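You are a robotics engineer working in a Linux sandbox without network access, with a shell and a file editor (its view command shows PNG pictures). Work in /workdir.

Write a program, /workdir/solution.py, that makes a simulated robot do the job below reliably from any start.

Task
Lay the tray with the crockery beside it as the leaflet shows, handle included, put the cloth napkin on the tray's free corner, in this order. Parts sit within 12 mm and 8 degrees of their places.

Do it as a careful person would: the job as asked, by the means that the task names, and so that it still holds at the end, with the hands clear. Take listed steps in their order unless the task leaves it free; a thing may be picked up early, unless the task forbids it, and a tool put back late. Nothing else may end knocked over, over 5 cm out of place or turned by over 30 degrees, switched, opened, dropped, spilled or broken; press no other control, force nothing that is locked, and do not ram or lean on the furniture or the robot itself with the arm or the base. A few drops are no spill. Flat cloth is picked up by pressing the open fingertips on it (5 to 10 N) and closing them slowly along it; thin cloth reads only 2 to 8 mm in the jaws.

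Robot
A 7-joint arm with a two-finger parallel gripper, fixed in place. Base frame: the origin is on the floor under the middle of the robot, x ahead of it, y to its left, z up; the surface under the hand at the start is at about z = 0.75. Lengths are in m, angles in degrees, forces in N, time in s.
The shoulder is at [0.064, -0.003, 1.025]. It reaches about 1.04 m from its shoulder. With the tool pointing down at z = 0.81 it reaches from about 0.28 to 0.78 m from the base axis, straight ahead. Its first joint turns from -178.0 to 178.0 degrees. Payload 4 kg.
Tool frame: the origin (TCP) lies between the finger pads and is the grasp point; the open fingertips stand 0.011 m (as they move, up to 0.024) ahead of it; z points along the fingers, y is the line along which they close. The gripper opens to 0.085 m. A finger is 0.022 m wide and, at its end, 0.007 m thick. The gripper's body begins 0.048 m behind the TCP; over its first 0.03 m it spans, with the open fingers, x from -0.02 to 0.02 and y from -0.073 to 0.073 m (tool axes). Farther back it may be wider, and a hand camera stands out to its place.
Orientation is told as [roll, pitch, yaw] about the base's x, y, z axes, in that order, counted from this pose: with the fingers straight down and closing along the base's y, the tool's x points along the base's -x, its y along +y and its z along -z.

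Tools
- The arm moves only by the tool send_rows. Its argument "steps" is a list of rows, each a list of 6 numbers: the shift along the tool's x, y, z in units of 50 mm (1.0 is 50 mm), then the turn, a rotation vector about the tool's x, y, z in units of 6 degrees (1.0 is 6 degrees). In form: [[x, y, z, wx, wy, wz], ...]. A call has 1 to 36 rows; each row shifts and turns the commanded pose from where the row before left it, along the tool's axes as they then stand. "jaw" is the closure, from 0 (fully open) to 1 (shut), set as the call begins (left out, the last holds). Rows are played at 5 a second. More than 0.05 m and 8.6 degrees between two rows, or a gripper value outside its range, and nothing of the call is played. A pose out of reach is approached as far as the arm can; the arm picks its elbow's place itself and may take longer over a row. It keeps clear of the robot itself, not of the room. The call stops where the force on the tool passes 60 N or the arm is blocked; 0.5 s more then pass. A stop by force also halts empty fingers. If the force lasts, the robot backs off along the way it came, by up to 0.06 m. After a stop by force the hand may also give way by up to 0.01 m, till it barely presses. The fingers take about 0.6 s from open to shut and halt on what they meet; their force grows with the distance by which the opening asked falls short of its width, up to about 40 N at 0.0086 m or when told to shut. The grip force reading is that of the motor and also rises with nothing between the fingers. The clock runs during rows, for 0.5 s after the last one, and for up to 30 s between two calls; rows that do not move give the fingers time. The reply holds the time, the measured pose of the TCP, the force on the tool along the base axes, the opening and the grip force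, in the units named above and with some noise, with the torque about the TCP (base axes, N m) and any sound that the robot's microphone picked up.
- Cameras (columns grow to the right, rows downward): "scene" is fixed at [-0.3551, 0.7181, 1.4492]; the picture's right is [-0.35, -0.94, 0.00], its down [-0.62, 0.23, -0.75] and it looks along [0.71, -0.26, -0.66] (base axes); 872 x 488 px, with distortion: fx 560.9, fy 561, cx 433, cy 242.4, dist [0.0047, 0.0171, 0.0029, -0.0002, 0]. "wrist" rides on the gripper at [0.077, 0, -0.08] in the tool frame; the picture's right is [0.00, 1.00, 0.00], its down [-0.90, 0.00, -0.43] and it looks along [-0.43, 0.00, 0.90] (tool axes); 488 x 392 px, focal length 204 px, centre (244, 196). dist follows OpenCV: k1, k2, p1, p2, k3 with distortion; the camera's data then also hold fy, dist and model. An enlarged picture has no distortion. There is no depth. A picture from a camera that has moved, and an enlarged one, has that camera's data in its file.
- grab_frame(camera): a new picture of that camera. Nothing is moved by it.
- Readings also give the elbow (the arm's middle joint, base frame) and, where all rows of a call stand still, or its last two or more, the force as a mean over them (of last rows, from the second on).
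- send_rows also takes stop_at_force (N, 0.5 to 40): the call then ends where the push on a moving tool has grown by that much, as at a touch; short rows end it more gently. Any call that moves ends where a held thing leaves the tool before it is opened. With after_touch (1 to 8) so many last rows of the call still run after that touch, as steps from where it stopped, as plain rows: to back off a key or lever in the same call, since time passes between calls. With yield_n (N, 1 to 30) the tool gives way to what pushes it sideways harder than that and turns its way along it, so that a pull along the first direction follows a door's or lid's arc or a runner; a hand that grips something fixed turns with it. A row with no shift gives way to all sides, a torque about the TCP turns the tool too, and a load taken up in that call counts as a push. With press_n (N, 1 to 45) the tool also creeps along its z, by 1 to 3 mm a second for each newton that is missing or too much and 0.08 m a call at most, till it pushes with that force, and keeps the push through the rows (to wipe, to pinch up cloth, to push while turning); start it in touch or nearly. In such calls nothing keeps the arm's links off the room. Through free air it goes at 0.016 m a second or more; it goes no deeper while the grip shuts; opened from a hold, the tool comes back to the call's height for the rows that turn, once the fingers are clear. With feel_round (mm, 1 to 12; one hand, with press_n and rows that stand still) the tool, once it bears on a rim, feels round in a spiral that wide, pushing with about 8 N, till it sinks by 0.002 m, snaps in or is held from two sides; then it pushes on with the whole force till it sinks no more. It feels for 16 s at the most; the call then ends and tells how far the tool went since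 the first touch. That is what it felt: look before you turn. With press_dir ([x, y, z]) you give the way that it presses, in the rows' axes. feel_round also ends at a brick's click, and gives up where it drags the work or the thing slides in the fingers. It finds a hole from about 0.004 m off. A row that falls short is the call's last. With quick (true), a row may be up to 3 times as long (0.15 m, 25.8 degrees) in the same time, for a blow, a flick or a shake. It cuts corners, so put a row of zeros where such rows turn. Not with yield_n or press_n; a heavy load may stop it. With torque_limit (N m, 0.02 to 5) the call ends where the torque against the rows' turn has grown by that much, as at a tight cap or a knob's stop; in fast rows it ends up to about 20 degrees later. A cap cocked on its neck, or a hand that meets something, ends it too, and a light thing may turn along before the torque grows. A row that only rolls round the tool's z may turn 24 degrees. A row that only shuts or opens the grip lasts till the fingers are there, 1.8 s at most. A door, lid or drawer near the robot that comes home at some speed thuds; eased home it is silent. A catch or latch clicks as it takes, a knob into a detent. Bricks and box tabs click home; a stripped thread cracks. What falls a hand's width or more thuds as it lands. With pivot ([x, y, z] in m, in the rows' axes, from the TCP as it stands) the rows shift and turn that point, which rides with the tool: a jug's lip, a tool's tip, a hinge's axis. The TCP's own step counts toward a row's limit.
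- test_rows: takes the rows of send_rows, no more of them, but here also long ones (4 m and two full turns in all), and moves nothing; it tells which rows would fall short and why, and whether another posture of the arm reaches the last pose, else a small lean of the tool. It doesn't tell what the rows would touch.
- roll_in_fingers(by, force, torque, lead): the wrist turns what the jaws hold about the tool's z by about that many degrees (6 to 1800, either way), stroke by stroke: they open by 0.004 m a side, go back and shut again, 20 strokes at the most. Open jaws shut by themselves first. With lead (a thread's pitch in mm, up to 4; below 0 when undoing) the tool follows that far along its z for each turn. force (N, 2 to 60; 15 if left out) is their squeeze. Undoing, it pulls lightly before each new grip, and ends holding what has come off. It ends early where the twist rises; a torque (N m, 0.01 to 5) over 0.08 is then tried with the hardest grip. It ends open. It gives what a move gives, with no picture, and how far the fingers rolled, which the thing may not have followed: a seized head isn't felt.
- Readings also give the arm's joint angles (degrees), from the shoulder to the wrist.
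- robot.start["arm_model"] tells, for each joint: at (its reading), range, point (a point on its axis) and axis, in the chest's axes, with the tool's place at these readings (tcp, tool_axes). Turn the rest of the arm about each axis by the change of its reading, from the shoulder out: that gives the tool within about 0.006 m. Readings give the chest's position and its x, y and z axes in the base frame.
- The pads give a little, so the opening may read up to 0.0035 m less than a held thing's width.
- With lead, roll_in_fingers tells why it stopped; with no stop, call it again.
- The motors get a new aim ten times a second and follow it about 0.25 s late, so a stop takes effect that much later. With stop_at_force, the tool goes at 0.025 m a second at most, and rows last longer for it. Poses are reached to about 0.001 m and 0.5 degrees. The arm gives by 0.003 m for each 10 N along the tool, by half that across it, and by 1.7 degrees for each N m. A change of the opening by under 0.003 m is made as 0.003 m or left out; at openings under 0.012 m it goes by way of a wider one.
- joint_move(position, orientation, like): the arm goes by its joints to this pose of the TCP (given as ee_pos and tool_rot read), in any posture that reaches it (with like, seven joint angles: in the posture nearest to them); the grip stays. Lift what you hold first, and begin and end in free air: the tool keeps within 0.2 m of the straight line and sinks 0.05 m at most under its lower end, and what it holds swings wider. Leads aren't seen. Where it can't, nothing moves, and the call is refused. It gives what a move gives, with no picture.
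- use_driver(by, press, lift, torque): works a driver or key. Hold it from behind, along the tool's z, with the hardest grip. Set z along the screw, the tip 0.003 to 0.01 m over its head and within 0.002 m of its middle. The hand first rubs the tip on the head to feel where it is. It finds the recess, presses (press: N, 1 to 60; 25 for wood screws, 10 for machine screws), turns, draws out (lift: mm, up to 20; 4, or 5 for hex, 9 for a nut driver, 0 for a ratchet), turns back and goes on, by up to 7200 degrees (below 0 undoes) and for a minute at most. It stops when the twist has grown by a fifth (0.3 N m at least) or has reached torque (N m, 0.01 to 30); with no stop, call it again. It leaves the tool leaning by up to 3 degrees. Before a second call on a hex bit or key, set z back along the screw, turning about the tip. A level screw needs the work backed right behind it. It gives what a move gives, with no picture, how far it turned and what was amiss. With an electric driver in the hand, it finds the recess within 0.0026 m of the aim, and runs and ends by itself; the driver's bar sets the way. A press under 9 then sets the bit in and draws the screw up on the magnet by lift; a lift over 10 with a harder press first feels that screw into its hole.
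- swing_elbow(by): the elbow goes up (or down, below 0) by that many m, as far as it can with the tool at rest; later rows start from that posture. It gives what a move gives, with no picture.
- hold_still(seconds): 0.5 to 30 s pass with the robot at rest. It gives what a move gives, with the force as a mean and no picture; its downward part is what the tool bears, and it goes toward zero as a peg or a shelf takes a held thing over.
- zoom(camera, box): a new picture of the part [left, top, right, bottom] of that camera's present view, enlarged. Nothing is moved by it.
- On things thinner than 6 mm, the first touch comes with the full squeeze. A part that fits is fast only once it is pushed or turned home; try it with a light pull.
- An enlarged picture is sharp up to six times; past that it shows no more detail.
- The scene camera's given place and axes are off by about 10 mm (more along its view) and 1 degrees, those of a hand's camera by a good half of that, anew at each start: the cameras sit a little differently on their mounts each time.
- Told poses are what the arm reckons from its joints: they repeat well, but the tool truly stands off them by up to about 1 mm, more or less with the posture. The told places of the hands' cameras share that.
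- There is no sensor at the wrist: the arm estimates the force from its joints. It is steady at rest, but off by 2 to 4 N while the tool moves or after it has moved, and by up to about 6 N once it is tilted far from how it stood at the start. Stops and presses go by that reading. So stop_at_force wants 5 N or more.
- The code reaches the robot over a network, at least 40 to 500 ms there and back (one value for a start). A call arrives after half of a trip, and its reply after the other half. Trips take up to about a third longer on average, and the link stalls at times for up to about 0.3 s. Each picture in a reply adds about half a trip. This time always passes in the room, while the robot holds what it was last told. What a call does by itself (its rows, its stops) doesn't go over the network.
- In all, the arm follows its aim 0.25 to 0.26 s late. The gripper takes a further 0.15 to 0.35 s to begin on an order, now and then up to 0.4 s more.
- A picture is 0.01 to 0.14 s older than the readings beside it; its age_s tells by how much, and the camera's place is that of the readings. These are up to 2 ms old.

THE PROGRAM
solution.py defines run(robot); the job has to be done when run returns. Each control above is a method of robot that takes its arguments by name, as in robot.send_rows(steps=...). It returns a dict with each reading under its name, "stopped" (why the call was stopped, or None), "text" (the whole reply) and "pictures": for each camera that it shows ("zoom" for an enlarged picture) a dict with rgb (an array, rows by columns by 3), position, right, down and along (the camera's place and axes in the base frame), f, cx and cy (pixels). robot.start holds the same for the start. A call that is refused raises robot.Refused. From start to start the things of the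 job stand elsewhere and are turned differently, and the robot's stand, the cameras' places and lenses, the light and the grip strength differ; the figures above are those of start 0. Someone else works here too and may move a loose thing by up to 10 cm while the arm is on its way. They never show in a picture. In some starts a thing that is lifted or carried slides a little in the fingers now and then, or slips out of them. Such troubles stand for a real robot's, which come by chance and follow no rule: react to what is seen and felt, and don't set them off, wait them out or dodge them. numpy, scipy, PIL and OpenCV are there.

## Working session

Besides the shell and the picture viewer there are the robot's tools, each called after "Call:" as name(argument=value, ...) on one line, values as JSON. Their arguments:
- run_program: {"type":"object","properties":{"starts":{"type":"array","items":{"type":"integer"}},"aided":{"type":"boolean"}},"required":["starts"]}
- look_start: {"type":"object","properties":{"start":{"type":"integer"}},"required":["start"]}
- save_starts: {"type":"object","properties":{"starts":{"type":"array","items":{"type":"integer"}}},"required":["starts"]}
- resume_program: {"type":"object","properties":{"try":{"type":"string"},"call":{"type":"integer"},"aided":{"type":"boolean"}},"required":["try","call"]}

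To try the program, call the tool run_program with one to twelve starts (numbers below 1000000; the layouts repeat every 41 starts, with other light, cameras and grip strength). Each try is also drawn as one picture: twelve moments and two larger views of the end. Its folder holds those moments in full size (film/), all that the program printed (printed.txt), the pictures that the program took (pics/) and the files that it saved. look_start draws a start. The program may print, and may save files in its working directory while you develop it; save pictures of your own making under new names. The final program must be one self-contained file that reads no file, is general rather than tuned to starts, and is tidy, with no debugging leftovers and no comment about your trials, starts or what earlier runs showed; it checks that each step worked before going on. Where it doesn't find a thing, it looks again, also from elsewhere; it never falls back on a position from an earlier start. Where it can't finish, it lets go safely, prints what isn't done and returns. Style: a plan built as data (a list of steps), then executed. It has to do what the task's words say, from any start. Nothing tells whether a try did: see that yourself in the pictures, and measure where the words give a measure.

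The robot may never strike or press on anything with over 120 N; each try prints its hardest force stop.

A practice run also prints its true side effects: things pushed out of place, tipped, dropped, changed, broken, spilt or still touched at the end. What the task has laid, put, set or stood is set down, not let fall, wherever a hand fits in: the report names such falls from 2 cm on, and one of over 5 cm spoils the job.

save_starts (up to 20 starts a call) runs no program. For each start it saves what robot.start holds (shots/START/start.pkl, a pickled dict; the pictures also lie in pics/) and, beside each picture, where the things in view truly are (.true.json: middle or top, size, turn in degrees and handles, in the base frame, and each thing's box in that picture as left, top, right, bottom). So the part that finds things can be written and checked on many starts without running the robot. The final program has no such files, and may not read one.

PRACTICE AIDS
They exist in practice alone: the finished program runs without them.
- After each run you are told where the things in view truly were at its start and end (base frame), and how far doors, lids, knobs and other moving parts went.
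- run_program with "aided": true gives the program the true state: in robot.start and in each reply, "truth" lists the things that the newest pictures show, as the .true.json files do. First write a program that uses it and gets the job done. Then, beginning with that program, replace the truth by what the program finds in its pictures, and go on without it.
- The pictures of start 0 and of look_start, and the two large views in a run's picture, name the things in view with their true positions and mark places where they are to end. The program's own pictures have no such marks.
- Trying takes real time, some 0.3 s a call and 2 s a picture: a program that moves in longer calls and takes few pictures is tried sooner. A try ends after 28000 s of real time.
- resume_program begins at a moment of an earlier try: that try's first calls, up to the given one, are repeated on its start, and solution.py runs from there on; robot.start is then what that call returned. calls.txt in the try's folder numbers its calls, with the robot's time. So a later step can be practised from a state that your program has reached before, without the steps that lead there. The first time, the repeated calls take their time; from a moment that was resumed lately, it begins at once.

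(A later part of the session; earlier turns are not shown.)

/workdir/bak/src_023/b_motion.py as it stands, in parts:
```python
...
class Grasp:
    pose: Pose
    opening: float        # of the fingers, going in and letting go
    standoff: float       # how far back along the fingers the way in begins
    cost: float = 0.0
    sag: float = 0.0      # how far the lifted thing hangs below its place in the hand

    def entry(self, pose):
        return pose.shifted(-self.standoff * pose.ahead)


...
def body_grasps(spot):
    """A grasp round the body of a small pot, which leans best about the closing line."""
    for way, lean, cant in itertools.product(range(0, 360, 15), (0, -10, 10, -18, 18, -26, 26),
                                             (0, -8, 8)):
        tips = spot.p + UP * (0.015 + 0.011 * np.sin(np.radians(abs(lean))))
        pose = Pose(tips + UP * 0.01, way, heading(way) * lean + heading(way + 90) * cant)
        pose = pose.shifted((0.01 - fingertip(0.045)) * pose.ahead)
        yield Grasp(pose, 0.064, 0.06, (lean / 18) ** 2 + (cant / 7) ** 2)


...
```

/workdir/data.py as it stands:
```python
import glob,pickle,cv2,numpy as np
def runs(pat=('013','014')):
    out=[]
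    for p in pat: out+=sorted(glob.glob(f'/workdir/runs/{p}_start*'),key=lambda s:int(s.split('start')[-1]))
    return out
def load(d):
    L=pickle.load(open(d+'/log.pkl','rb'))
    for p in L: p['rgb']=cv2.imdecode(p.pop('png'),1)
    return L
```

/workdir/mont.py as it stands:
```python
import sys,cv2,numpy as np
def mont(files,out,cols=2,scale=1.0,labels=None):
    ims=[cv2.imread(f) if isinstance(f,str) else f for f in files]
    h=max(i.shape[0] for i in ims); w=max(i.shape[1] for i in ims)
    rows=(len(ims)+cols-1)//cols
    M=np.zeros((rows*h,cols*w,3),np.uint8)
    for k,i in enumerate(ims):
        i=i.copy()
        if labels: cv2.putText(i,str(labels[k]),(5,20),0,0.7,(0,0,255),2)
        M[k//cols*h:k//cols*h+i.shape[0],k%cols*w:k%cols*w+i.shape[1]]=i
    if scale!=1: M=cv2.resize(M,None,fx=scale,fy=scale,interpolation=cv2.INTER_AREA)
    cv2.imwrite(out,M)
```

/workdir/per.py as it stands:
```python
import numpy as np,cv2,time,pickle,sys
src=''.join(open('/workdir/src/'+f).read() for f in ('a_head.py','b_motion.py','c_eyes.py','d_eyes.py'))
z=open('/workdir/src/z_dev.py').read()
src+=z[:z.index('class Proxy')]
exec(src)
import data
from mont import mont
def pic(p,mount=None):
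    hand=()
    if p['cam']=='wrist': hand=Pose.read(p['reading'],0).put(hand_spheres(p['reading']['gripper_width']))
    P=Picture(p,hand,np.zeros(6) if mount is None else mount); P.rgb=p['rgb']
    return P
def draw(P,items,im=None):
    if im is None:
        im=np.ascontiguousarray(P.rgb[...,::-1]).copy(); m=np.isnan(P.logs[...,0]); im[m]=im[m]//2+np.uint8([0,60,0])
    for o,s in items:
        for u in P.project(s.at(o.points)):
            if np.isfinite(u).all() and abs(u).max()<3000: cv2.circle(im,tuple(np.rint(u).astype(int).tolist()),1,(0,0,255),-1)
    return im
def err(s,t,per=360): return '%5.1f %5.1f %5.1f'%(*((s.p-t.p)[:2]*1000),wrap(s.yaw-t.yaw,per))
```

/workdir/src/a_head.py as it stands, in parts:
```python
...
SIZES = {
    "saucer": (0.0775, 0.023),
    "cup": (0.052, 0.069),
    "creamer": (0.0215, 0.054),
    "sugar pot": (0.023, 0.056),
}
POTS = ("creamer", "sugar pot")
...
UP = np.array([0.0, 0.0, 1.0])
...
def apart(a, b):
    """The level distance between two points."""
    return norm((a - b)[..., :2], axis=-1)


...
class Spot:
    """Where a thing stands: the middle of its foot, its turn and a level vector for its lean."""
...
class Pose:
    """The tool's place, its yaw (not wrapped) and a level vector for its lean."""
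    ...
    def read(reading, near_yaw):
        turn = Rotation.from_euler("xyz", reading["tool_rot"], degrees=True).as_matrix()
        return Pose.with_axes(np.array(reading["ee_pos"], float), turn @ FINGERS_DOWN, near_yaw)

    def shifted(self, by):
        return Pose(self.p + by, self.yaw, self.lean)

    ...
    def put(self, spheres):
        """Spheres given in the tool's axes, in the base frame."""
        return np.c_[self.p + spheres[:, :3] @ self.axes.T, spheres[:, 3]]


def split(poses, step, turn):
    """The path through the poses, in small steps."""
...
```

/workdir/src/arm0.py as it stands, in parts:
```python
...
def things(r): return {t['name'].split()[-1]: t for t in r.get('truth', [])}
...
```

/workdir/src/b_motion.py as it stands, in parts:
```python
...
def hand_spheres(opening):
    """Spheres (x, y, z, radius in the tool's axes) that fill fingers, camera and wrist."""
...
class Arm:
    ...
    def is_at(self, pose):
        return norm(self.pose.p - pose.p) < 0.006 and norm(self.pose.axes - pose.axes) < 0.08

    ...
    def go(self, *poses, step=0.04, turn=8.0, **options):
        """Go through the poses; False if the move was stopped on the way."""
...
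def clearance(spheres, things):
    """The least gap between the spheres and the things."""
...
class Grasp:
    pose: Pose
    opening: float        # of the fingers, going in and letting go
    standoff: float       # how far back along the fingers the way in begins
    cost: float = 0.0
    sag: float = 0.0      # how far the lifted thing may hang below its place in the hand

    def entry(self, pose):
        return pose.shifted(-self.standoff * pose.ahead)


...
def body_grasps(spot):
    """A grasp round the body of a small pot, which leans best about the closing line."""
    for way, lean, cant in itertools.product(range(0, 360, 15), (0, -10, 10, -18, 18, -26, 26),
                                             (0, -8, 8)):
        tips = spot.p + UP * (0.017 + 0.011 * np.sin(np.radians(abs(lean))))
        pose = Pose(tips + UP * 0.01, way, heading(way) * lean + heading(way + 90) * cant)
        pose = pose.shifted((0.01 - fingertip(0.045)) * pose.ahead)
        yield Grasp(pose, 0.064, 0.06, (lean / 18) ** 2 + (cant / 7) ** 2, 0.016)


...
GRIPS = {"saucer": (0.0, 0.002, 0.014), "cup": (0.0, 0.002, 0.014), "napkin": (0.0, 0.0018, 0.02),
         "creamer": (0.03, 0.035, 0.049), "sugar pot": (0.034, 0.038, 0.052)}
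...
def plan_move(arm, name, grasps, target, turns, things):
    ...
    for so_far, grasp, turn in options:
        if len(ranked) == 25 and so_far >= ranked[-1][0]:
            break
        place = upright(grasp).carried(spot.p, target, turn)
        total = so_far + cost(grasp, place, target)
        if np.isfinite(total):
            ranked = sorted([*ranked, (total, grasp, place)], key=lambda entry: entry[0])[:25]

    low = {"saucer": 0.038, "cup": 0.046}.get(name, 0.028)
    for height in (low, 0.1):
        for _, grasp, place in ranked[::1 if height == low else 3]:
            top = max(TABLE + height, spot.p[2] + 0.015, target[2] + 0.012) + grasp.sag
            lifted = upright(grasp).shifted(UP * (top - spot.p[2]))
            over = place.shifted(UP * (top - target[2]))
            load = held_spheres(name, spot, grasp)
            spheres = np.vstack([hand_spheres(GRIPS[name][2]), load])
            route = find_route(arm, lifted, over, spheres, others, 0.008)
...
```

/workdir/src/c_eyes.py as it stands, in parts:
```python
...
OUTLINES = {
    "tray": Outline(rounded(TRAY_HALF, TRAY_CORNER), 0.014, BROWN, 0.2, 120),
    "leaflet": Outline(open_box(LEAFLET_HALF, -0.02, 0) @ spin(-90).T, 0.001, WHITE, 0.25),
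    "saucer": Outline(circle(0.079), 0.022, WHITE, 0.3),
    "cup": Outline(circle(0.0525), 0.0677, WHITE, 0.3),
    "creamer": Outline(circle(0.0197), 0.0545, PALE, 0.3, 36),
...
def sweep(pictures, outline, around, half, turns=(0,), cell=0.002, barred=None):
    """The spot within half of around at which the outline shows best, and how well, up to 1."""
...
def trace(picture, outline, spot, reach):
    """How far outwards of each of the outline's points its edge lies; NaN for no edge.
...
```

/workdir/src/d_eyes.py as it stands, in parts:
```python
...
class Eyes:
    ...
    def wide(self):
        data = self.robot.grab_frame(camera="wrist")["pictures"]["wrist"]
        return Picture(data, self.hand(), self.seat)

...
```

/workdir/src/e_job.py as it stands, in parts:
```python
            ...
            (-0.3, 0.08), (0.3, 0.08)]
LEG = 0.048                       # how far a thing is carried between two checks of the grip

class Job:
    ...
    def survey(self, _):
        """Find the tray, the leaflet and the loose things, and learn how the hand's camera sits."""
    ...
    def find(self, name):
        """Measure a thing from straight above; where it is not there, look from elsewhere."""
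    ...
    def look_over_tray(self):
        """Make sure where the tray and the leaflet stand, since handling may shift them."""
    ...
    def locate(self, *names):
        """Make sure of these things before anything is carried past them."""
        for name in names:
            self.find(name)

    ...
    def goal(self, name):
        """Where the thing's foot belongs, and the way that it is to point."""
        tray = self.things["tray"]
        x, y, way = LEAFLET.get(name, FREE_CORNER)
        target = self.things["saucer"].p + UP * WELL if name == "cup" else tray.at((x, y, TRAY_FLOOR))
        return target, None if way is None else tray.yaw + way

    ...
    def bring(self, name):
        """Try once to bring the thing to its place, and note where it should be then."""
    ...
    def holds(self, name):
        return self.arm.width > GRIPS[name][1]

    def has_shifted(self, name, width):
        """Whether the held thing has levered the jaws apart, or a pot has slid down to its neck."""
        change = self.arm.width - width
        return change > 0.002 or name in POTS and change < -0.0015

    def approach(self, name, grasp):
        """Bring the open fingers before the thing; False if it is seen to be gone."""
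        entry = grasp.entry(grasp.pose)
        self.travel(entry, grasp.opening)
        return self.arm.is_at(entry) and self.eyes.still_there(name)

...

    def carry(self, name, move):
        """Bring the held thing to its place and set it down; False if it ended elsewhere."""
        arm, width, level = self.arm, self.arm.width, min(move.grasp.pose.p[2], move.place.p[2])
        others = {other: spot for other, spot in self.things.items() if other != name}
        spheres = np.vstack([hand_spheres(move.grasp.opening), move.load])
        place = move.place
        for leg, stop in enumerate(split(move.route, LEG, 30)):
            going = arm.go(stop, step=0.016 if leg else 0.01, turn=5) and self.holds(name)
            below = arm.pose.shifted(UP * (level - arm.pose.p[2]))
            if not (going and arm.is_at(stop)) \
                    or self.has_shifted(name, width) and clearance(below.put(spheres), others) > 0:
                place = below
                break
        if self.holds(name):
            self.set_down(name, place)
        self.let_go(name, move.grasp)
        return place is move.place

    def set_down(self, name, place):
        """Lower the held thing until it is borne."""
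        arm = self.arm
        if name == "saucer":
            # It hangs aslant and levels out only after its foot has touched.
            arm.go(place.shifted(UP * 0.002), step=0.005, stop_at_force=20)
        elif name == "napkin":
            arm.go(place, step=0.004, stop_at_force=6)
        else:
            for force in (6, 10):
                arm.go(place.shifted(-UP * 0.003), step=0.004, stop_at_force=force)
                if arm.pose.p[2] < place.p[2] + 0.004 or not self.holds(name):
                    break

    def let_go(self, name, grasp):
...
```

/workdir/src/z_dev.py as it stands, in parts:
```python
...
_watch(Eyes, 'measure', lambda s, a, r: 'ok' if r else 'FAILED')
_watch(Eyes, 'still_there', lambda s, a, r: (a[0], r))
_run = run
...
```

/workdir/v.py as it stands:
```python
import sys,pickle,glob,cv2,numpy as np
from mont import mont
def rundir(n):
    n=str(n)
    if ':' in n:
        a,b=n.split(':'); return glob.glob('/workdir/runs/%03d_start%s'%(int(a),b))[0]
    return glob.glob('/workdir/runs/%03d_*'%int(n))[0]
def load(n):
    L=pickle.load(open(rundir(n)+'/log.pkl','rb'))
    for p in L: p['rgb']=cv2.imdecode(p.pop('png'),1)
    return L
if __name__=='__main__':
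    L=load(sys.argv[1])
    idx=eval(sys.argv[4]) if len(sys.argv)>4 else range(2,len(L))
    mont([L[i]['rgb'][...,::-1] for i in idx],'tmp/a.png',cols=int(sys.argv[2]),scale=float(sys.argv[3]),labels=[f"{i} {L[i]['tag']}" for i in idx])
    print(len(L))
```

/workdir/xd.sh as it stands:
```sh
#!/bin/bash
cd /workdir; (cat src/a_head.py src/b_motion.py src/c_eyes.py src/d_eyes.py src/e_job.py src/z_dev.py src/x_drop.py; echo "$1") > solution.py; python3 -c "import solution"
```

View /workdir/tmp/a.png

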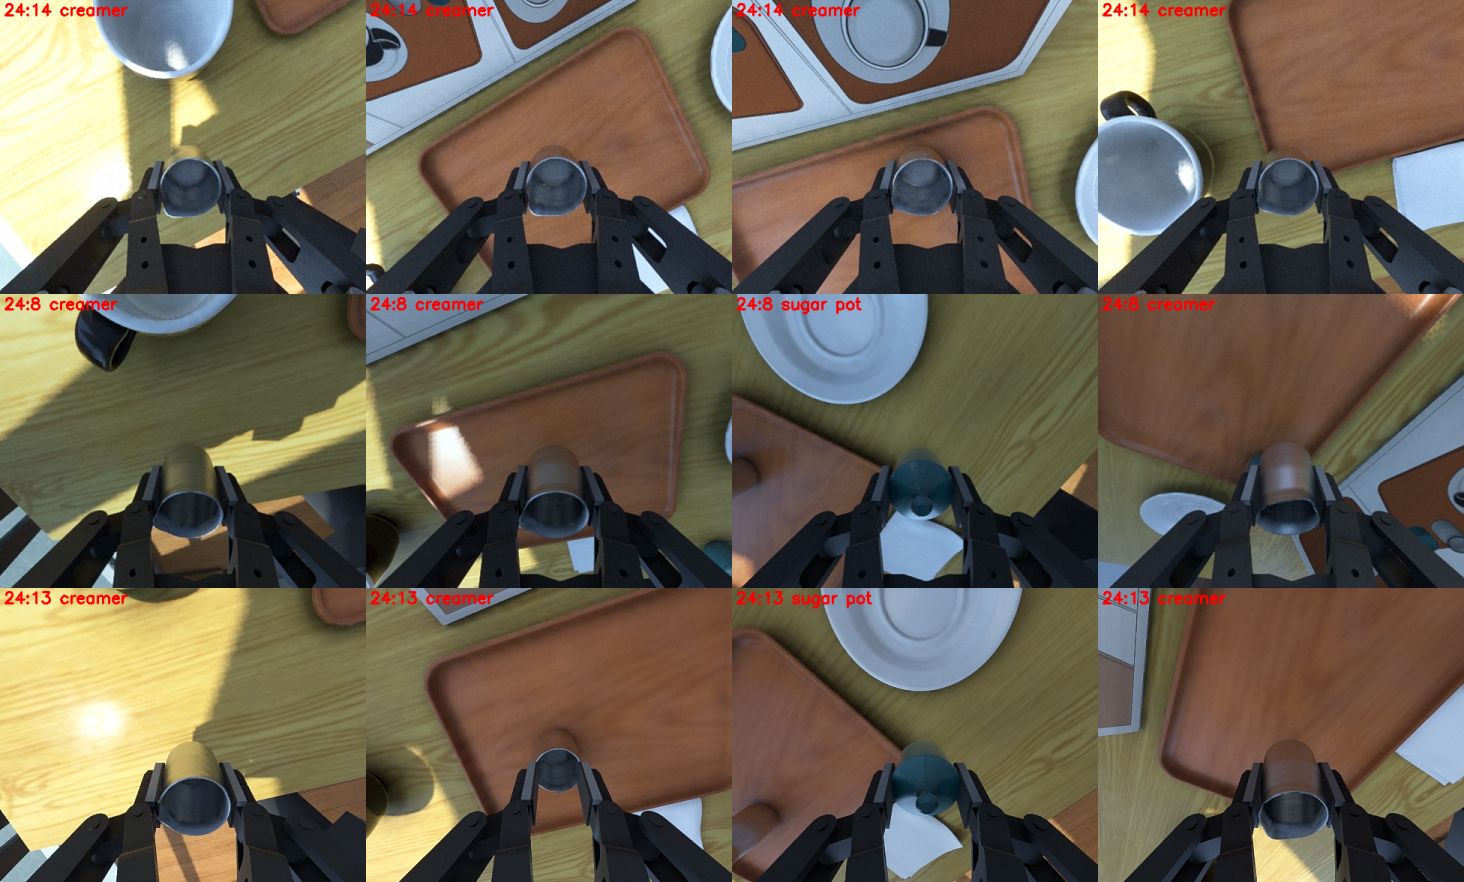

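```bash
cd /workdir && cat > t39.py <<'E'
from per import *
import glob,os
D=np.arange(0,0.045,0.004)
R=[]
for d in sorted(sum([glob.glob('runs/%03d*'%int(a)) for a in sys.argv[1:]],[])):
    L=pickle.load(open(d+'/log.pkl','rb')); prev=None
    for i,p in enumerate(L):
        if not p['tag'].startswith('carry') or p['zoom'] or p['tag'][6:] not in POTS: prev=None; continue
        name=p['tag'][6:]; pose=Pose.read(p['reading'],0); t=p['truth'][name.split()[-1]]; c=np.array(t['centre'])
        if prev is None: sp=Spot(*p['things'][name]); prev=(pose,sp,(c-pose.p)@pose.axes)
        pose0,sp,rel0=prev
        foot=pose.p+pose.axes@((sp.p-pose0.p)@pose0.axes)
        true=(pose.p+pose.axes@rel0-c)*1000
        p['rgb']=cv2.imdecode(p['png'],1); P=pic(p,p['seat'])
        sc=np.array([sweep([P],OUTLINES[name],Spot(foot-UP*k),0.003,cell=0.001)[1] for k in D])
        est=D[sc.argmax()]*1000
        R.append((name,true[2],est,sc.max()))
        if abs(est-true[2])>5 or true[2]>3 or sc.max()<0.3: print(d[5:],i,name[:3],true.round(),'est',est,'w',p['reading']['gripper_width'],(sc*100).round().astype(int))
for n in POTS:
    a=np.array([r[1:] for r in R if r[0]==n and r[1]<3]); print(n,len(a),'score',np.percentile(a[:,2],[0,10,50]).round(2),'est',np.percentile(a[:,1],[50,90,100]))
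E
python3 t39.py 24
```

```text
024_start13 19 cre [-0.  0. 41.] est 40.0 w 0.0367 [ 0  3  6  6  4 27 34 61 74 78 81 77]
024_start13 34 cre [-37.   3.  43.] est 36.00000000000001 w 0.0304 [0 0 0 1 2 4 4 2 2 4 0 0]
024_start14 24 sug [ 0.  0. 44.] est 44.0 w 0.0343 [28 30 33 32 37 39 41 42 52 68 79 89]
024_start14 39 sug [1. 0. 0.] est 8.0 w 0.0451 [78 78 81 60 45 43 48 59 64 68 61 42]
024_start14 47 cre [24. -9. 39.] est 4.0 w 0.0304 [33 35 34 21  0  1  2  0  3 10 13 12]
024_start14 60 cre [1. 1. 3.] est 0.0 w 0.042 [75 61 25  2  4  8 14 11 11  9  4  1]
024_start8 33 cre [ 1. -0.  4.] est 0.0 w 0.0404 [75 71  8  7 10  9 11  6 13 21 29 26]
024_start8 34 cre [0. 0. 4.] est 0.0 w 0.0404 [74 52  5  5  8  7  8  5 10 21 26 24]
024_start8 35 cre [-0.  0.  5.] est 0.0 w 0.0404 [74 63  0  5 10  7 11  4  8 21 27 26]
024_start8 49 cre [ 9. -1. 41.] est 32.0 w 0.0304 [ 7  6  7  5  5 20 26 30 42 28 17  5]
creamer 50 score [0.42 0.62 0.7 ] est [0. 0. 0.]
sugar pot 45 score [0.57 0.61 0.75] est [4. 4. 8.]
```

```bash
cd /workdir && python3 - <<'E'
def sub(path, old, new):
    s=open(path).read(); assert s.count(old)==1,(path,old,s.count(old)); open(path,'w').write(s.replace(old,new))
A='src/a_head.py'; B='src/b_motion.py'; J='src/e_job.py'; D='src/d_eyes.py'
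sub(B,'''how far the lifted thing may hang below''','''how far the lifted thing hangs below''')
sub(B,'(0.017 + 0.011 *','(0.015 + 0.011 *')
sub(B,'(cant / 7) ** 2, 0.016)','(cant / 7) ** 2)')
sub(B,'''    low = {"saucer": 0.038, "cup": 0.046}.get(name, 0.028)''','''    low = {"saucer": 0.038, "cup": 0.046, "napkin": 0.028}.get(name, 0.026)''')
s=open(J).read()
a=s.index('    def has_shifted'); b=s.index('    def approach')
s=s[:a]+s[b:]
a=s.index('    def carry'); b=s.index('    def set_down')
s=s[:a]+'''    def carry(self, name, move):
        """Bring the held thing to its place and set it down; False if it ended elsewhere.

        A thing that shifts in the fingers goes back to the last clear ground that it passed.
        """
        arm, width, level = self.arm, self.arm.width, min(move.grasp.pose.p[2], move.place.p[2])
        others = {other: spot for other, spot in self.things.items() if other != name}
        spheres = np.vstack([hand_spheres(move.grasp.opening), move.load])
        foot = (self.things[name].p - arm.pose.p) @ arm.pose.axes

        def below():
            return arm.pose.shifted(UP * (level - arm.pose.p[2]))

        way_back, arrived = [], False
        for stop in split(move.route, LEG, 30):
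            if not (arm.go(stop, step=0.014, turn=5) and self.holds(name) and arm.is_at(stop)):
                break
            way_back.insert(0, stop)
            sunk = self.eyes.sunk(name, arm.pose.p + arm.pose.axes @ foot) if name in POTS else 0.0
            if sunk or arm.width > width + 0.002:
                arm.go(*[pose.shifted(UP * sunk) for pose in way_back], step=0.01, turn=5)
                break
            if clearance(below().put(spheres), others) > 0.005:
                way_back = [stop]
        else:
            arrived = True
        if self.holds(name):
            self.set_down(name, move.place if arrived else below())
        self.let_go(name, move.grasp)
        return arrived

'''+s[b:]
s=s.replace('LEG = 0.048 ','LEG = 0.04  ')
open(J,'w').write(s)
open(D,'a').write('''
    def sunk(self, name, foot):
        """How far a held pot is seen to hang below where its foot should be."""
        picture = self.wide()
        scores = {drop: sweep([picture], OUTLINES[name], Spot(foot - UP * drop), 0.003, cell=0.001)[1]
                  for drop in (0.0, 0.01, 0.018, 0.026)}
        drop = max(scores, key=scores.get)
        return drop if scores[drop] > max(scores[0.0] + 0.15, 0.4) else 0.0
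''')
E
sed -i "s/^_watch(Eyes, 'still_there'/_watch(Eyes, 'sunk', lambda s, a, r: '%s %.0f true %.0f' % (a[0], r * 1000, (a[1][2] + SIZES[a[0]][1] \/ 2 - s.robot.T[a[0].split()[-1]]['centre'][2]) * 1000 if s.robot.T else -99))\n_watch(Eyes, 'still_there'/" src/z_dev.py
cat > src/x_slip.py <<'E'

def _shuttle(robot):
    job = Job(robot); arm, eyes = job.arm, job.eyes
    job.survey('table'); job.locate('sugar pot', 'creamer', 'cup', 'napkin')
    home = {n: job.things[n].p.copy() for n in POTS}; goal = job.goal
    for k in range(ROUNDS):
        job.goal = goal if k % 2 == 0 else (lambda name: (home[name], None) if name in POTS else goal(name))
        for name in POTS:
            key = name.split()[-1]
            if robot.T[key]['tilt'] > 60: continue
            try:
                for attempt in range(4):
                    spot = job.find(name)
                    job.bring(name); job.look_over_tray(); t = robot.T[key]
                    print(k, name, attempt, 'call', robot.n, 'tilt', t['tilt'], 'off %.0f' % (1000 * apart(np.array(t['centre']), job.goal(name)[0])), 'tray', robot.T['tray']['centre'], robot.T['tray']['yaw'])
                    if t['tilt'] > 60 or apart(np.array(t['centre']), job.goal(name)[0]) < 0.01: break
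            except Unfinished as e: print(name, e)
_run = _shuttle
E
(cat src/a_head.py src/b_motion.py src/c_eyes.py src/d_eyes.py src/e_job.py src/z_dev.py src/x_slip.py; echo "ROUNDS = 6") > solution.py; python3 -c "import solution"
```

```text
(no output)
```

Call:
run_program(starts=[14,8,13], aided=true)

```text
start 14: the program ran to its end; ended at 688 s after 558 calls; force stops 0; side effects: none; picture: runs/026_start14/film.png
truly, at the start (base frame, m): saucer middle [0.744, 0.294, 0.761], turned -25.0 degrees; coffee cup middle [0.349, 0.636, 0.784], turned 53.0 degrees; steel creamer middle [0.219, 0.573, 0.777], turned -24.0 degrees; small sugar pot middle [0.594, 0.161, 0.778], turned -31.0 degrees; cloth napkin middle [0.473, 0.322, 0.752], its own corners [[0.395, 0.33, 0.751], [0.401, 0.316, 0.753], [0.403, 0.322, 0.753], [0.4, 0.325, 0.755]], 28% lying open; tray's free corner top [0.591, 0.402, 0.754], turned -44.0 degrees
truly, at the end (base frame, m): saucer middle [0.744, 0.294, 0.761], turned -24.0 degrees; coffee cup middle [0.349, 0.636, 0.784], turned 53.0 degrees; steel creamer middle [0.219, 0.576, 0.777], turned -41.0 degrees; small sugar pot middle [0.593, 0.161, 0.778], turned -96.0 degrees; cloth napkin middle [0.473, 0.322, 0.752], its own corners [[0.395, 0.33, 0.751], [0.401, 0.316, 0.753], [0.403, 0.322, 0.753], [0.4, 0.325, 0.755]], 28% lying open; tray's free corner top [0.59, 0.402, 0.754], turned -44.0 degrees; wooden tray middle [0.555, 0.484, 0.757], turned -44.0 degrees; leaflet middle [0.693, 0.672, 0.883], turned -46.0 degrees
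0 creamer 0 call 58 tilt 0 off 2 tray [0.556, 0.483, 0.757] -44.0
0 sugar pot 0 call 93 tilt 0 off 1 tray [0.556, 0.483, 0.757] -44.0
1 creamer 0 call 134 tilt 0 off 3 tray [0.556, 0.483, 0.757] -44.0
1 sugar pot 0 call 169 tilt 0 off 1 tray [0.556, 0.483, 0.757] -44.0
2 creamer 0 call 188 tilt 0 off 434 tray [0.556, 0.483, 0.757] -44.0
2 creamer 1 call 229 tilt 0 off 3 tray [0.556, 0.483, 0.757] -44.0
2 sugar pot 0 call 252 tilt 0 off 199 tray [0.556, 0.483, 0.757] -44.0
2 sugar pot 1 call 277 tilt 0 off 179 tray [0.556, 0.483, 0.757] -44.0
2 sugar pot 2 call 296 tilt 36 off 146 tray [0.556, 0.483, 0.757] -44.0
2 sugar pot 3 call 330 tilt 0 off 2 tray [0.555, 0.484, 0.757] -44.0
3 creamer 0 call 371 tilt 0 off 2 tray [0.555, 0.484, 0.757] -44.0
3 sugar pot 0 call 406 tilt 0 off 0 tray [0.555, 0.484, 0.757] -44.0
4 creamer 0 call 447 tilt 0 off 2 tray [0.555, 0.484, 0.757] -44.0
4 sugar pot 0 call 482 tilt 0 off 1 tray [0.555, 0.484, 0.757] -44.0
5 creamer 0 call 523 tilt 0 off 3 tray [0.555, 0.484, 0.757] -44.0
5 sugar pot 0 call 558 tilt 0 off 1 tray [0.555, 0.484, 0.757] -44.0

start 8: the program ran to its end; ended at 681 s after 522 calls; force stops 0; side effects: none; picture: runs/026_start8/film.png
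truly, at the start (base frame, m): saucer middle [0.551, 0.384, 0.761], turned -46.0 degrees; coffee cup middle [0.118, 0.733, 0.784], turned 175.0 degrees; steel creamer middle [0.014, 0.645, 0.777], turned -42.0 degrees; small sugar pot middle [0.363, 0.243, 0.778], turned -69.0 degrees; cloth napkin middle [0.261, 0.393, 0.752], its own corners [[0.183, 0.401, 0.751], [0.189, 0.387, 0.753], [0.191, 0.392, 0.753], [0.188, 0.396, 0.755]], 28% lying open; tray's free corner top [0.379, 0.472, 0.754], turned -44.0 degrees
truly, at the end (base frame, m): saucer middle [0.551, 0.384, 0.761], turned -46.0 degrees; coffee cup middle [0.118, 0.733, 0.784], turned 175.0 degrees; steel creamer middle [0.013, 0.646, 0.777], turned -30.0 degrees; small sugar pot middle [0.363, 0.243, 0.778], turned -90.0 degrees; cloth napkin middle [0.261, 0.393, 0.752], its own corners [[0.183, 0.401, 0.751], [0.189, 0.387, 0.753], [0.191, 0.392, 0.753], [0.188, 0.396, 0.755]], 28% lying open; tray's free corner top [0.379, 0.472, 0.754], turned -44.0 degrees; wooden tray middle [0.343, 0.554, 0.757], turned -44.0 degrees; leaflet middle [0.554, 0.73, 0.883], turned -42.0 degrees
0 creamer 0 call 42 tilt 0 off 352 tray [0.343, 0.554, 0.757] -44.0
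0 creamer 1 call 80 tilt 0 off 14 tray [0.343, 0.554, 0.757] -44.0
0 creamer 2 call 101 tilt 0 off 1 tray [0.343, 0.554, 0.757] -44.0
0 sugar pot 0 call 118 tilt 0 off 308 tray [0.343, 0.554, 0.757] -44.0
0 sugar pot 1 call 151 tilt 0 off 1 tray [0.343, 0.554, 0.757] -44.0
1 creamer 0 call 192 tilt 0 off 0 tray [0.343, 0.554, 0.757] -44.0
1 sugar pot 0 call 225 tilt 0 off 0 tray [0.343, 0.554, 0.757] -44.0
2 creamer 0 call 266 tilt 0 off 1 tray [0.343, 0.554, 0.757] -44.0
2 sugar pot 0 call 299 tilt 0 off 4 tray [0.343, 0.554, 0.757] -44.0
3 creamer 0 call 341 tilt 0 off 0 tray [0.343, 0.554, 0.757] -44.0
3 sugar pot 0 call 374 tilt 0 off 1 tray [0.343, 0.554, 0.757] -44.0
4 creamer 0 call 415 tilt 0 off 0 tray [0.343, 0.554, 0.757] -44.0
4 sugar pot 0 call 448 tilt 0 off 1 tray [0.343, 0.554, 0.757] -44.0
5 creamer 0 call 489 tilt 0 off 2 tray [0.343, 0.554, 0.757] -44.0
5 sugar pot 0 call 522 tilt 0 off 0 tray [0.343, 0.554, 0.757] -44.0

start 13: the program ran to its end; ended at 702 s after 486 calls; force stops 0; side effects: none; picture: runs/026_start13/film.png
truly, at the start (base frame, m): saucer middle [0.683, 0.302, 0.761], turned 129.0 degrees; coffee cup middle [0.281, 0.704, 0.784], turned 86.0 degrees; steel creamer middle [0.149, 0.553, 0.777], turned -53.0 degrees; small sugar pot middle [0.502, 0.209, 0.778], turned -61.0 degrees; cloth napkin middle [0.403, 0.322, 0.752], its own corners [[0.324, 0.33, 0.751], [0.331, 0.316, 0.753], [0.332, 0.322, 0.753], [0.33, 0.325, 0.755]], 28% lying open; tray's free corner top [0.52, 0.401, 0.754], turned -44.0 degrees; wooden tray middle [0.485, 0.483, 0.757], turned -44.0 degrees
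truly, at the end (base frame, m): saucer middle [0.683, 0.302, 0.761], turned 129.0 degrees; coffee cup middle [0.281, 0.704, 0.784], turned 86.0 degrees; steel creamer middle [0.148, 0.552, 0.777], turned -41.0 degrees; small sugar pot middle [0.502, 0.208, 0.778], turned -62.0 degrees; cloth napkin middle [0.403, 0.322, 0.752], its own corners [[0.324, 0.33, 0.751], [0.331, 0.316, 0.753], [0.332, 0.322, 0.753], [0.33, 0.325, 0.755]], 28% lying open; tray's free corner top [0.52, 0.401, 0.754], turned -44.0 degrees; wooden tray middle [0.485, 0.483, 0.757], turned -44.0 degrees; leaflet middle [0.72, 0.594, 0.883], turned -41.0 degrees
0 creamer 0 call 60 tilt 0 off 1 tray [0.485, 0.483, 0.757] -44.0
0 sugar pot 0 call 93 tilt 0 off 1 tray [0.485, 0.483, 0.757] -44.0
1 creamer 0 call 134 tilt 0 off 2 tray [0.485, 0.483, 0.757] -44.0
1 sugar pot 0 call 167 tilt 0 off 3 tray [0.485, 0.483, 0.757] -44.0
2 creamer 0 call 208 tilt 0 off 2 tray [0.485, 0.483, 0.757] -44.0
2 sugar pot 0 call 241 tilt 0 off 2 tray [0.485, 0.483, 0.757] -44.0
3 creamer 0 call 282 tilt 0 off 1 tray [0.485, 0.483, 0.757] -44.0
3 sugar pot 0 call 315 tilt 0 off 1 tray [0.485, 0.483, 0.757] -44.0
4 creamer 0 call 356 tilt 0 off 2 tray [0.485, 0.483, 0.757] -44.0
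4 sugar pot 0 call 389 tilt 0 off 1 tray [0.485, 0.483, 0.757] -44.0
5 creamer 0 call 420 tilt 0 off 251 tray [0.485, 0.483, 0.757] -44.0
5 creamer 1 call 453 tilt 0 off 1 tray [0.485, 0.483, 0.757] -44.0
5 sugar pot 0 call 486 tilt 0 off 1 tray [0.485, 0.483, 0.757] -44.0
```

```bash
cd /workdir && for s in 14 8 13; do echo == $s; grep -B3 -E "^SUNK .* ([1-9][0-9]*) true|^SUNK .* true ([5-9]|[1-9][0-9])|left the tool" runs/026_start$s/trace.txt | grep -E "SUNK .* true ([5-9]|[1-9][0-9])|SUNK .* [1-9][0-9]* true|left the tool|true (pot|creamer)" | cut -c1-150; done; grep -c SUNK runs/026_*/trace.txt; awk '/^2(5[3-9]|[6-9][0-9]) /,/^297 /' runs/026_start14/trace.txt | grep -E "true|SUNK|carry|set_down|PICK" | cut -c1-170 | head -50
```

```text
== 14
SUNK creamer 26 true 27
     true pot [0.609, 0.227, 0.804] -> [0.632, 0.265, 0.778] yaw -30.0 -> -68.0 tilt 0 @ carry sugar pot
SUNK sugar pot 0 true 26
247 carry sugar pot t=309 n=3 [0.6121, 0.2624, 0.8161] F [-0.6, 0.7, 1.2] w 0.034 g 0.0 q [46, 46, 25, 89, -11, 31, -51] STOP stopped in row 1: the he
     true pot [0.608, 0.31, 0.803] -> [0.62, 0.34, 0.793] yaw -71.0 -> -67.0 tilt 4 @ carry sugar pot
SUNK sugar pot 18 true 12
     true pot [0.618, 0.288, 0.803] -> [0.641, 0.31, 0.784] yaw -62.0 -> -75.0 tilt 34 @ carry sugar pot
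     true pot [0.641, 0.31, 0.784] -> [0.64, 0.309, 0.783] yaw -75.0 -> -79.0 tilt 34 @ carry sugar pot
SUNK sugar pot 0 true 21
291 carry sugar pot t=370 n=3 [0.626, 0.3187, 0.817] F [0.2, 1.7, 3.3] w 0.0343 g 0.4 q [51, 51, 30, 79, -17, 38, -52] STOP stopped in row 1: the held
== 8
     true creamer [0.084, 0.632, 0.803] -> [0.113, 0.62, 0.778] yaw -42.0 -> -34.0 tilt 5 @ carry creamer
SUNK creamer 18 true 25
     true creamer [0.113, 0.62, 0.778] -> [0.088, 0.639, 0.78] yaw -34.0 -> -20.0 tilt 12 @ carry creamer
38 set_down creamer t=67 n=12 [0.0834, 0.6314, 0.8304] F [2.8, 0.4, -1.2] w 0.03 g 0.1 q [79, 56, -20, 58, 19, 67, -54] STOP stopped in row 1: the hel
     true creamer [0.399, 0.571, 0.8] -> [0.42, 0.561, 0.781] yaw -32.0 -> -30.0 tilt 0 @ carry creamer
SUNK creamer 0 true 21
     true pot [0.363, 0.243, 0.778] -> [0.361, 0.239, 0.781] yaw -69.0 -> -72.0 tilt 2 @ carry sugar pot
     true pot [0.361, 0.239, 0.781] -> [0.361, 0.239, 0.778] yaw -72.0 -> -75.0 tilt 0 @ carry sugar pot
SUNK sugar pot 26 true 25
113 carry sugar pot t=165 n=3 [0.3602, 0.244, 0.817] F [1.1, 0.6, -2.0] w 0.0344 g 0.1 q [50, 29, 5, 119, 14, 29, -89] STOP stopped in row 1: the held
     true creamer [0.12, 0.625, 0.804] -> [0.084, 0.631, 0.798] yaw -34.0 -> -29.0 tilt 1 @ carry creamer
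SUNK creamer 0 true 5
     true creamer [0.084, 0.631, 0.798] -> [0.049, 0.638, 0.799] yaw -29.0 -> -28.0 tilt 0 @ carry creamer
SUNK creamer 0 true 5
     true creamer [0.049, 0.638, 0.799] -> [0.014, 0.646, 0.799] yaw -28.0 -> -27.0 tilt 0 @ carry creamer
SUNK creamer 0 true 5
== 13
     true creamer [0.398, 0.517, 0.803] -> [0.363, 0.522, 0.79] yaw -45.0 -> -43.0 tilt 0 @ carry creamer
     true creamer [0.363, 0.522, 0.79] -> [0.363, 0.522, 0.781] yaw -43.0 -> -42.0 tilt 0 @ carry creamer
SUNK creamer 18 true 21
runs/026_start13/trace.txt:135
runs/026_start14/trace.txt:143
runs/026_start8/trace.txt:138
PICK ('sugar pot', True, 'lean', [19.0, 3.0, 0.0], 'cost 2.3')
262 carry sugar pot t=332 n=2 [0.6265, 0.2642, 0.8153] F [1.7, 0.6, -0.2] w 0.0464 g 37.1 q [39, 45, 19, 89, -16, 28, -30]  
     true pot [0.631, 0.264, 0.778] -> [0.632, 0.264, 0.804] yaw -68.0 -> -68.0 tilt 0 @ carry sugar pot
SUNK sugar pot 0 true -0
264 carry sugar pot t=333 n=2 [0.6147, 0.2866, 0.8169] F [0.6, 0.7, 1.3] w 0.0464 g 36.5 q [44, 46, 22, 88, -15, 30, -35]  
     true pot [0.632, 0.264, 0.804] -> [0.62, 0.286, 0.805] yaw -68.0 -> -69.0 tilt 1 @ carry sugar pot
SUNK sugar pot 0 true 0
266 carry sugar pot t=335 n=2 [0.6034, 0.3101, 0.8154] F [-0.3, 1.4, 0.2] w 0.0464 g 36.8 q [48, 47, 24, 87, -16, 31, -39]  
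     true pot [0.62, 0.287, 0.805] -> [0.608, 0.31, 0.804] yaw -69.0 -> -71.0 tilt 0 @ carry sugar pot
SUNK sugar pot 0 true 1
268 carry sugar pot t=336 n=3 [0.6166, 0.3389, 0.8164] F [-2.3, 0.9, 1.9] w 0.0451 g 36.7 q [50, 50, 26, 80, -16, 36, -44]  
     true pot [0.608, 0.31, 0.803] -> [0.62, 0.34, 0.793] yaw -71.0 -> -67.0 tilt 4 @ carry sugar pot
SUNK sugar pot 18 true 12
270 carry sugar pot t=339 n=9 [0.6157, 0.2873, 0.8333] F [-1.5, 0.7, -0.1] w 0.0451 g 36.6 q [44, 44, 23, 87, -15, 32, -35]  
     true pot [0.62, 0.34, 0.793] -> [0.619, 0.289, 0.81] yaw -67.0 -> -63.0 tilt 4 @ carry sugar pot
271 set_down sugar pot t=342 n=12 [0.6161, 0.2875, 0.8026] F [-0.9, 1.7, 1.8] w 0.0451 g 36.8 q [43, 47, 21, 88, -16, 28, -35] STOP stopped in row 10: the force on the to
     true pot [0.619, 0.289, 0.81] -> [0.619, 0.289, 0.779] yaw -63.0 -> -63.0 tilt 4 @ set_down sugar pot
272 set_down sugar pot t=344 n=4 [0.6159, 0.2874, 0.802] F [0.0, 1.7, 1.1] w 0.0451 g 36.7 q [43, 47, 21, 88, -16, 28, -35] STOP stopped in row 4: the force on the tool c
PICK ('sugar pot', True, 'lean', [20.0, -2.0, 0.0], 'cost 2.3')
287 carry sugar pot t=367 n=2 [0.6144, 0.2885, 0.8155] F [1.0, 1.6, 0.1] w 0.046 g 36.8 q [50, 49, 29, 85, -17, 34, -50]  
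     true pot [0.619, 0.288, 0.778] -> [0.618, 0.288, 0.803] yaw -62.0 -> -62.0 tilt 0 @ carry sugar pot
SUNK sugar pot 0 true -0
289 carry sugar pot t=369 n=3 [0.6255, 0.316, 0.8165] F [-1.3, 0.8, 0.5] w 0.0456 g 0.0 q [51, 51, 30, 79, -17, 38, -52]  
     true pot [0.618, 0.288, 0.803] -> [0.641, 0.31, 0.784] yaw -62.0 -> -75.0 tilt 34 @ carry sugar pot
     true pot [0.641, 0.31, 0.784] -> [0.64, 0.309, 0.783] yaw -75.0 -> -79.0 tilt 34 @ carry sugar pot
SUNK sugar pot 0 true 21
291 carry sugar pot t=370 n=3 [0.626, 0.3187, 0.817] F [0.2, 1.7, 3.3] w 0.0343 g 0.4 q [51, 51, 30, 79, -17, 38, -52] STOP stopped in row 1: the held thing left the tool
     true pot [0.64, 0.309, 0.783] -> [0.644, 0.314, 0.783] yaw -79.0 -> -82.0 tilt 37 @ carry sugar pot
```

```bash
cd /workdir && cat > t39.py <<'E'
from per import *
import glob,os
D=np.array([0,0.01,0.018,0.026])
R=[]
for d in sorted(sum([glob.glob('runs/%03d*'%int(a)) for a in sys.argv[1:]],[])):
    L=pickle.load(open(d+'/log.pkl','rb')); prev=None
    grip=[]
    import re
    for l in open(d+'/trace.txt'):
        m=re.match(r'(\d+) pick (creamer|sugar pot) .*?\[(.*?)\]',l)
        if m: grip.append((int(m[1]),np.array(eval(m[3]))))
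    for i,p in enumerate(L):
        if not p['tag'].startswith('carry') or p['zoom'] or p['tag'][6:] not in POTS: prev=None; continue
        name=p['tag'][6:]; pose=Pose.read(p['reading'],0); t=p['truth'][name.split()[-1]]; c=np.array(t['centre'])
        if prev is None:
            sp=Spot(*p['things'][name]); g=[q for n,q in grip if n<p['call']][-1]; prev=(sp.p-g)@pose.axes
        foot=pose.p+pose.axes@prev
        true=(foot+UP*SIZES[name][1]/2-c)*1000
        p['rgb']=cv2.imdecode(p['png'],1); P=pic(p,p['seat'])
        sc=np.array([sweep([P],OUTLINES[name],Spot(foot-UP*k),0.003,cell=0.001)[1] for k in D])
        R.append((name,true[2],sc[0],sc[1:].max()-sc[0]))
        if true[2]>3 or sc[0]<0.45 or sc[1:].max()-sc[0]>0.05: print(d[5:],i,name[:3],true.round(),t['tilt'],'w',p['reading']['gripper_width'],(sc*100).round().astype(int))
for n in POTS:
    a=np.array([r[1:] for r in R if r[0]==n and r[1]<3]); print(n,len(a),'score',np.percentile(a[:,1],[0,2,10,50]).round(2),'excess',np.percentile(a[:,2],[50,90,100]).round(2))
E
python3 t39.py 26
```

```text
026_start13 173 cre [-1. -0. 21.] 0 w 0.0404 [ 2 50 73 43]
026_start14 78 cre [-1. -1. 27.] 0 w 0.0391 [31 33 73 78]
026_start14 103 sug [-16.  -5.  26.] 1 w 0.0437 [ 6  9 12 20]
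026_start14 111 sug [ 1. -1. 12.] 4 w 0.0451 [38 80 86 52]
026_start14 117 sug [-11.   6.  21.] 34 w 0.0456 [ 7  6  9 14]
026_start14 128 sug [-26.   7.   3.] 2 w 0.0456 [ 8 11 16 13]
026_start14 129 sug [-26.   8.   2.] 2 w 0.0456 [ 8 14 17 16]
026_start14 130 sug [-26.  10.   3.] 2 w 0.0456 [ 8 11 10 16]
026_start14 131 sug [-25.  10.   1.] 3 w 0.0456 [ 9 14 14 16]
026_start14 132 sug [-24.  13.   1.] 2 w 0.0456 [ 9 10 14  9]
026_start8 20 cre [ 6.  5. 25.] 5 w 0.0388 [ 0 32 44  2]
026_start8 28 cre [-0. -2.  3.] 3 w 0.0408 [65 28 24  9]
026_start8 30 cre [-0. -2.  3.] 4 w 0.0408 [63 33 30  2]
026_start8 33 cre [ 0. -3.  3.] 3 w 0.0408 [66 31 26  8]
026_start8 34 cre [-1. -1.  3.] 2 w 0.0408 [67 35 13 20]
026_start8 35 cre [13.  2. 21.] 0 w 0.038 [40 28  9  9]
026_start8 47 sug [ 2.  3. 25.] 0 w 0.0452 [20 32 49 90]
026_start8 116 sug [ 3. -3. -5.] 2 w 0.0444 [25 25 17  6]
026_start8 117 sug [ 2. -3. -5.] 2 w 0.0444 [27 32 26 19]
026_start8 118 sug [ 3. -3. -6.] 2 w 0.0444 [30 41 32 25]
026_start8 119 sug [ 3. -2. -6.] 2 w 0.0444 [32 43 30 26]
026_start8 120 sug [ 3. -3. -6.] 2 w 0.0444 [35 43 33 23]
026_start8 135 cre [0. 1. 5.] 1 w 0.0404 [66 39  6  4]
026_start8 136 cre [0. 0. 4.] 0 w 0.0404 [67 27  4  6]
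026_start8 137 cre [0. 1. 5.] 0 w 0.0404 [72 41  5 10]
creamer 231 score [0.52 0.56 0.59 0.68] excess [-0.49 -0.28 -0.17]
sugar pot 170 score [0.08 0.09 0.59 0.7 ] excess [-0.17 -0.07  0.11]
```

```bash
cd /workdir && python3 - <<'E'
from v import *
L=load('26:8'); print([(i,L[i]['call'],L[i]['tag']) for i in range(112,118)])
E
awk '/^26[7-9] /,/^29[0-9] /' runs/026_start8/trace.txt | grep -vE "WATCH|MEASURE" | cut -c1-190 | head -30
```

```text
[(112, 277, 'carry sugar pot'), (113, 279, 'carry sugar pot'), (114, 281, 'carry sugar pot'), (115, 283, 'carry sugar pot'), (116, 285, 'carry sugar pot'), (117, 287, 'carry sugar pot')]
267 find sugar pot t=361 n=8 [0.3126, 0.2025, 0.9108] F [2.9, 2.5, -0.7] w 0.0848 g 0.1 q [31, 8, -7, 126, 1, 36, 0]  
FIND sugar pot [0.3626, 0.2429, 0.75] -44.1 err 0.4 mm -0.0 deg off 303.8 mm 0.0 deg tray [0.3449, 0.5533, 0.75] -44.1 err 2.0 mm -0.1 deg
271 approach sugar pot t=367 n=10 [0.3521, 0.2479, 0.8898] F [1.1, 0.2, 1.4] w 0.064 g 0.0 q [55, 20, 9, 115, 9, 42, -83]  
272 approach sugar pot t=368 n=3 [0.3513, 0.2486, 0.8474] F [1.5, 1.5, -0.8] w 0.064 g 0.1 q [55, 25, 10, 118, 10, 34, -85]  
STILL_THERE ('sugar pot', True)
274 pick sugar pot t=372 n=12 [0.3613, 0.2453, 0.79] F [1.8, -0.7, -0.9] w 0.064 g 0.1 q [53, 33, 9, 120, 9, 24, -84]  
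275 pick sugar pot t=374 n=4 [0.3609, 0.2454, 0.7901] F [2.1, -1.7, -0.9] w 0.0448 g 35.0 q [53, 33, 9, 120, 9, 24, -84]  
PICK ('sugar pot', True, 'lean', [9.0, -5.0, 0.0], 'cost 0.3')
276 carry sugar pot t=375 n=2 [0.3606, 0.2436, 0.8152] F [2.4, 0.4, -0.8] w 0.0448 g 34.0 q [54, 29, 10, 119, 9, 28, -84]  
     true pot [0.363, 0.244, 0.778] -> [0.363, 0.242, 0.803] yaw -75.0 -> -75.0 tilt 1 @ carry sugar pot
SUNK sugar pot 0 true 0
278 carry sugar pot t=377 n=3 [0.3741, 0.2794, 0.8149] F [1.9, 0.8, -2.2] w 0.0448 g 33.8 q [54, 32, 8, 112, 8, 32, -82]  
     true pot [0.363, 0.242, 0.803] -> [0.377, 0.278, 0.803] yaw -75.0 -> -73.0 tilt 0 @ carry sugar pot
SUNK sugar pot 0 true -0
280 carry sugar pot t=379 n=3 [0.3883, 0.315, 0.8147] F [1.1, 2.1, -3.6] w 0.0448 g 34.0 q [56, 35, 8, 106, 8, 35, -82]  
     true pot [0.377, 0.278, 0.803] -> [0.391, 0.314, 0.803] yaw -73.0 -> -71.0 tilt 1 @ carry sugar pot
SUNK sugar pot 0 true -0
282 carry sugar pot t=380 n=3 [0.4018, 0.3501, 0.815] F [2.1, -0.5, -2.1] w 0.0444 g 33.4 q [56, 38, 7, 99, 8, 39, -81]  
     true pot [0.391, 0.314, 0.803] -> [0.404, 0.349, 0.805] yaw -71.0 -> -69.0 tilt 3 @ carry sugar pot
SUNK sugar pot 0 true -2
284 carry sugar pot t=382 n=3 [0.415, 0.3848, 0.8157] F [2.0, 0.2, -0.8] w 0.0444 g 34.2 q [56, 41, 6, 91, 7, 44, -80]  
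     true pot [0.404, 0.349, 0.805] -> [0.414, 0.386, 0.809] yaw -69.0 -> -68.0 tilt 2 @ carry sugar pot
SUNK sugar pot 0 true -5
286 carry sugar pot t=384 n=3 [0.4285, 0.4212, 0.8148] F [1.0, 1.4, -3.8] w 0.0444 g 33.5 q [56, 45, 5, 84, 7, 47, -78]  
     true pot [0.414, 0.386, 0.809] -> [0.427, 0.422, 0.808] yaw -68.0 -> -66.0 tilt 2 @ carry sugar pot
SUNK sugar pot 0 true -5
288 carry sugar pot t=386 n=3 [0.4428, 0.4562, 0.8146] F [2.0, -0.9, -4.6] w 0.0444 g 33.7 q [57, 49, 5, 75, 7, 52, -77]  
     true pot [0.428, 0.422, 0.808] -> [0.441, 0.457, 0.808] yaw -66.0 -> -64.0 tilt 2 @ carry sugar pot
SUNK sugar pot 0 true -5
290 carry sugar pot t=388 n=3 [0.4558, 0.4919, 0.8153] F [0.9, 0.4, -2.1] w 0.0444 g 33.8 q [57, 53, 4, 65, 7, 58, -75]  
```

```bash
cd /workdir && python3 - <<'E'
def sub(path, old, new):
    s=open(path).read(); assert s.count(old)==1,(path,old,s.count(old)); open(path,'w').write(s.replace(old,new))
J='src/e_job.py'
sub(J,'''        return self.arm.width > GRIPS[name][1]
''','''        return self.arm.width > GRIPS[name][1] and self.arm.reading["grip_force"] > 2

    def shift(self, name, foot, width):
        """None while the thing sits in the fingers as it did, else how far it may have sunk."""
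        arm = self.arm
        if name in POTS:
            sunk = self.eyes.sunk(name, arm.pose.p + arm.pose.axes @ foot)
            if sunk or arm.width < width - 0.002:
                return max(sunk, 0.018)
        return 0.0 if arm.width > width + 0.002 else None
''')
sub(J,'''            sunk = self.eyes.sunk(name, arm.pose.p + arm.pose.axes @ foot) if name in POTS else 0.0
            if sunk or arm.width > width + 0.002:
''','''            sunk = self.shift(name, foot, width)
            if sunk is not None:
''')
E
grep -hE " (pick|carry|set_down) (napkin|saucer|cup) " runs/02[0-5]_*/trace.txt | grep -v true | awk '{ for(i=1;i<=NF;i++) if($i=="w") w=$(i+1); for(i=1;i<=NF;i++) if($i=="g") g=$(i+1); if (w<0.012 && w>0.0018 && g<15) print $2,$3,w,g}' | sort | uniq -c | head -20; grep -hE " (carry|set_down) napkin " runs/02[0-5]_*/trace.txt | grep -v true | awk '{ for(i=1;i<=NF;i++) if($i=="w") w=$(i+1); for(i=1;i<=NF;i++) if($i=="g") g=$(i+1); printf "%s/%s ", w,g}' | cut -c1-900
```

```text
      1 carry napkin 0.0039 9.2
      1 carry napkin 0.0039 9.5
      1 carry napkin 0.004 10.3
      1 carry napkin 0.004 10.7
      1 carry napkin 0.004 10.8
      1 carry napkin 0.004 11.2
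      1 carry napkin 0.004 11.4
      1 carry napkin 0.0043 5.1
      1 carry napkin 0.0043 5.3
      2 carry napkin 0.0043 5.4
      1 carry napkin 0.0043 5.5
      1 carry napkin 0.0043 5.7
      1 carry napkin 0.0043 5.8
      1 carry napkin 0.0044 5.5
      1 carry napkin 0.0044 5.9
      1 carry napkin 0.0046 5.8
      1 carry napkin 0.0046 6.9
      1 carry napkin 0.0053 4.2
      1 carry napkin 0.0053 4.9
      1 carry napkin 0.006 13.4
0.0036/36.5 0.0036/36.8 0.0036/36.6 0.0053/4.2 0.0053/4.9 0.0053/5.0 0.0037/40.9 0.0037/40.9 0.0037/40.8 0.0044/5.5 0.0044/5.9 0.0044/5.9 0.0035/34.2 0.0035/33.7 0.0035/33.6 0.0036/40.7 0.0036/40.9 0.0036/40.4 0.0036/29.0 0.0036/28.8 0.0036/28.7 0.0036/36.5 0.0036/36.9 0.0036/36.5 0.0048/40.8 0.0048/41.3 0.0048/40.8 0.0068/16.6 0.0068/16.3 0.0068/16.6 0.0037/41.1 0.0037/40.9 0.0037/40.8 0.0046/6.9 0.0046/5.8 0.0046/6.5 0.0039/9.2 0.0039/9.5 0.0039/8.9 0.0043/5.4 0.0043/5.7 0.0043/6.2 0.006/13.8 0.006/13.4 0.006/14.0 0.0043/5.3 0.0043/5.8 0.0043/5.4 0.0043/5.5 0.0043/5.1 0.0043/6.1 0.004/10.3 0.004/10.7 0.004/11.4 0.004/10.8 0.004/11.2 0.004/10.5 
```

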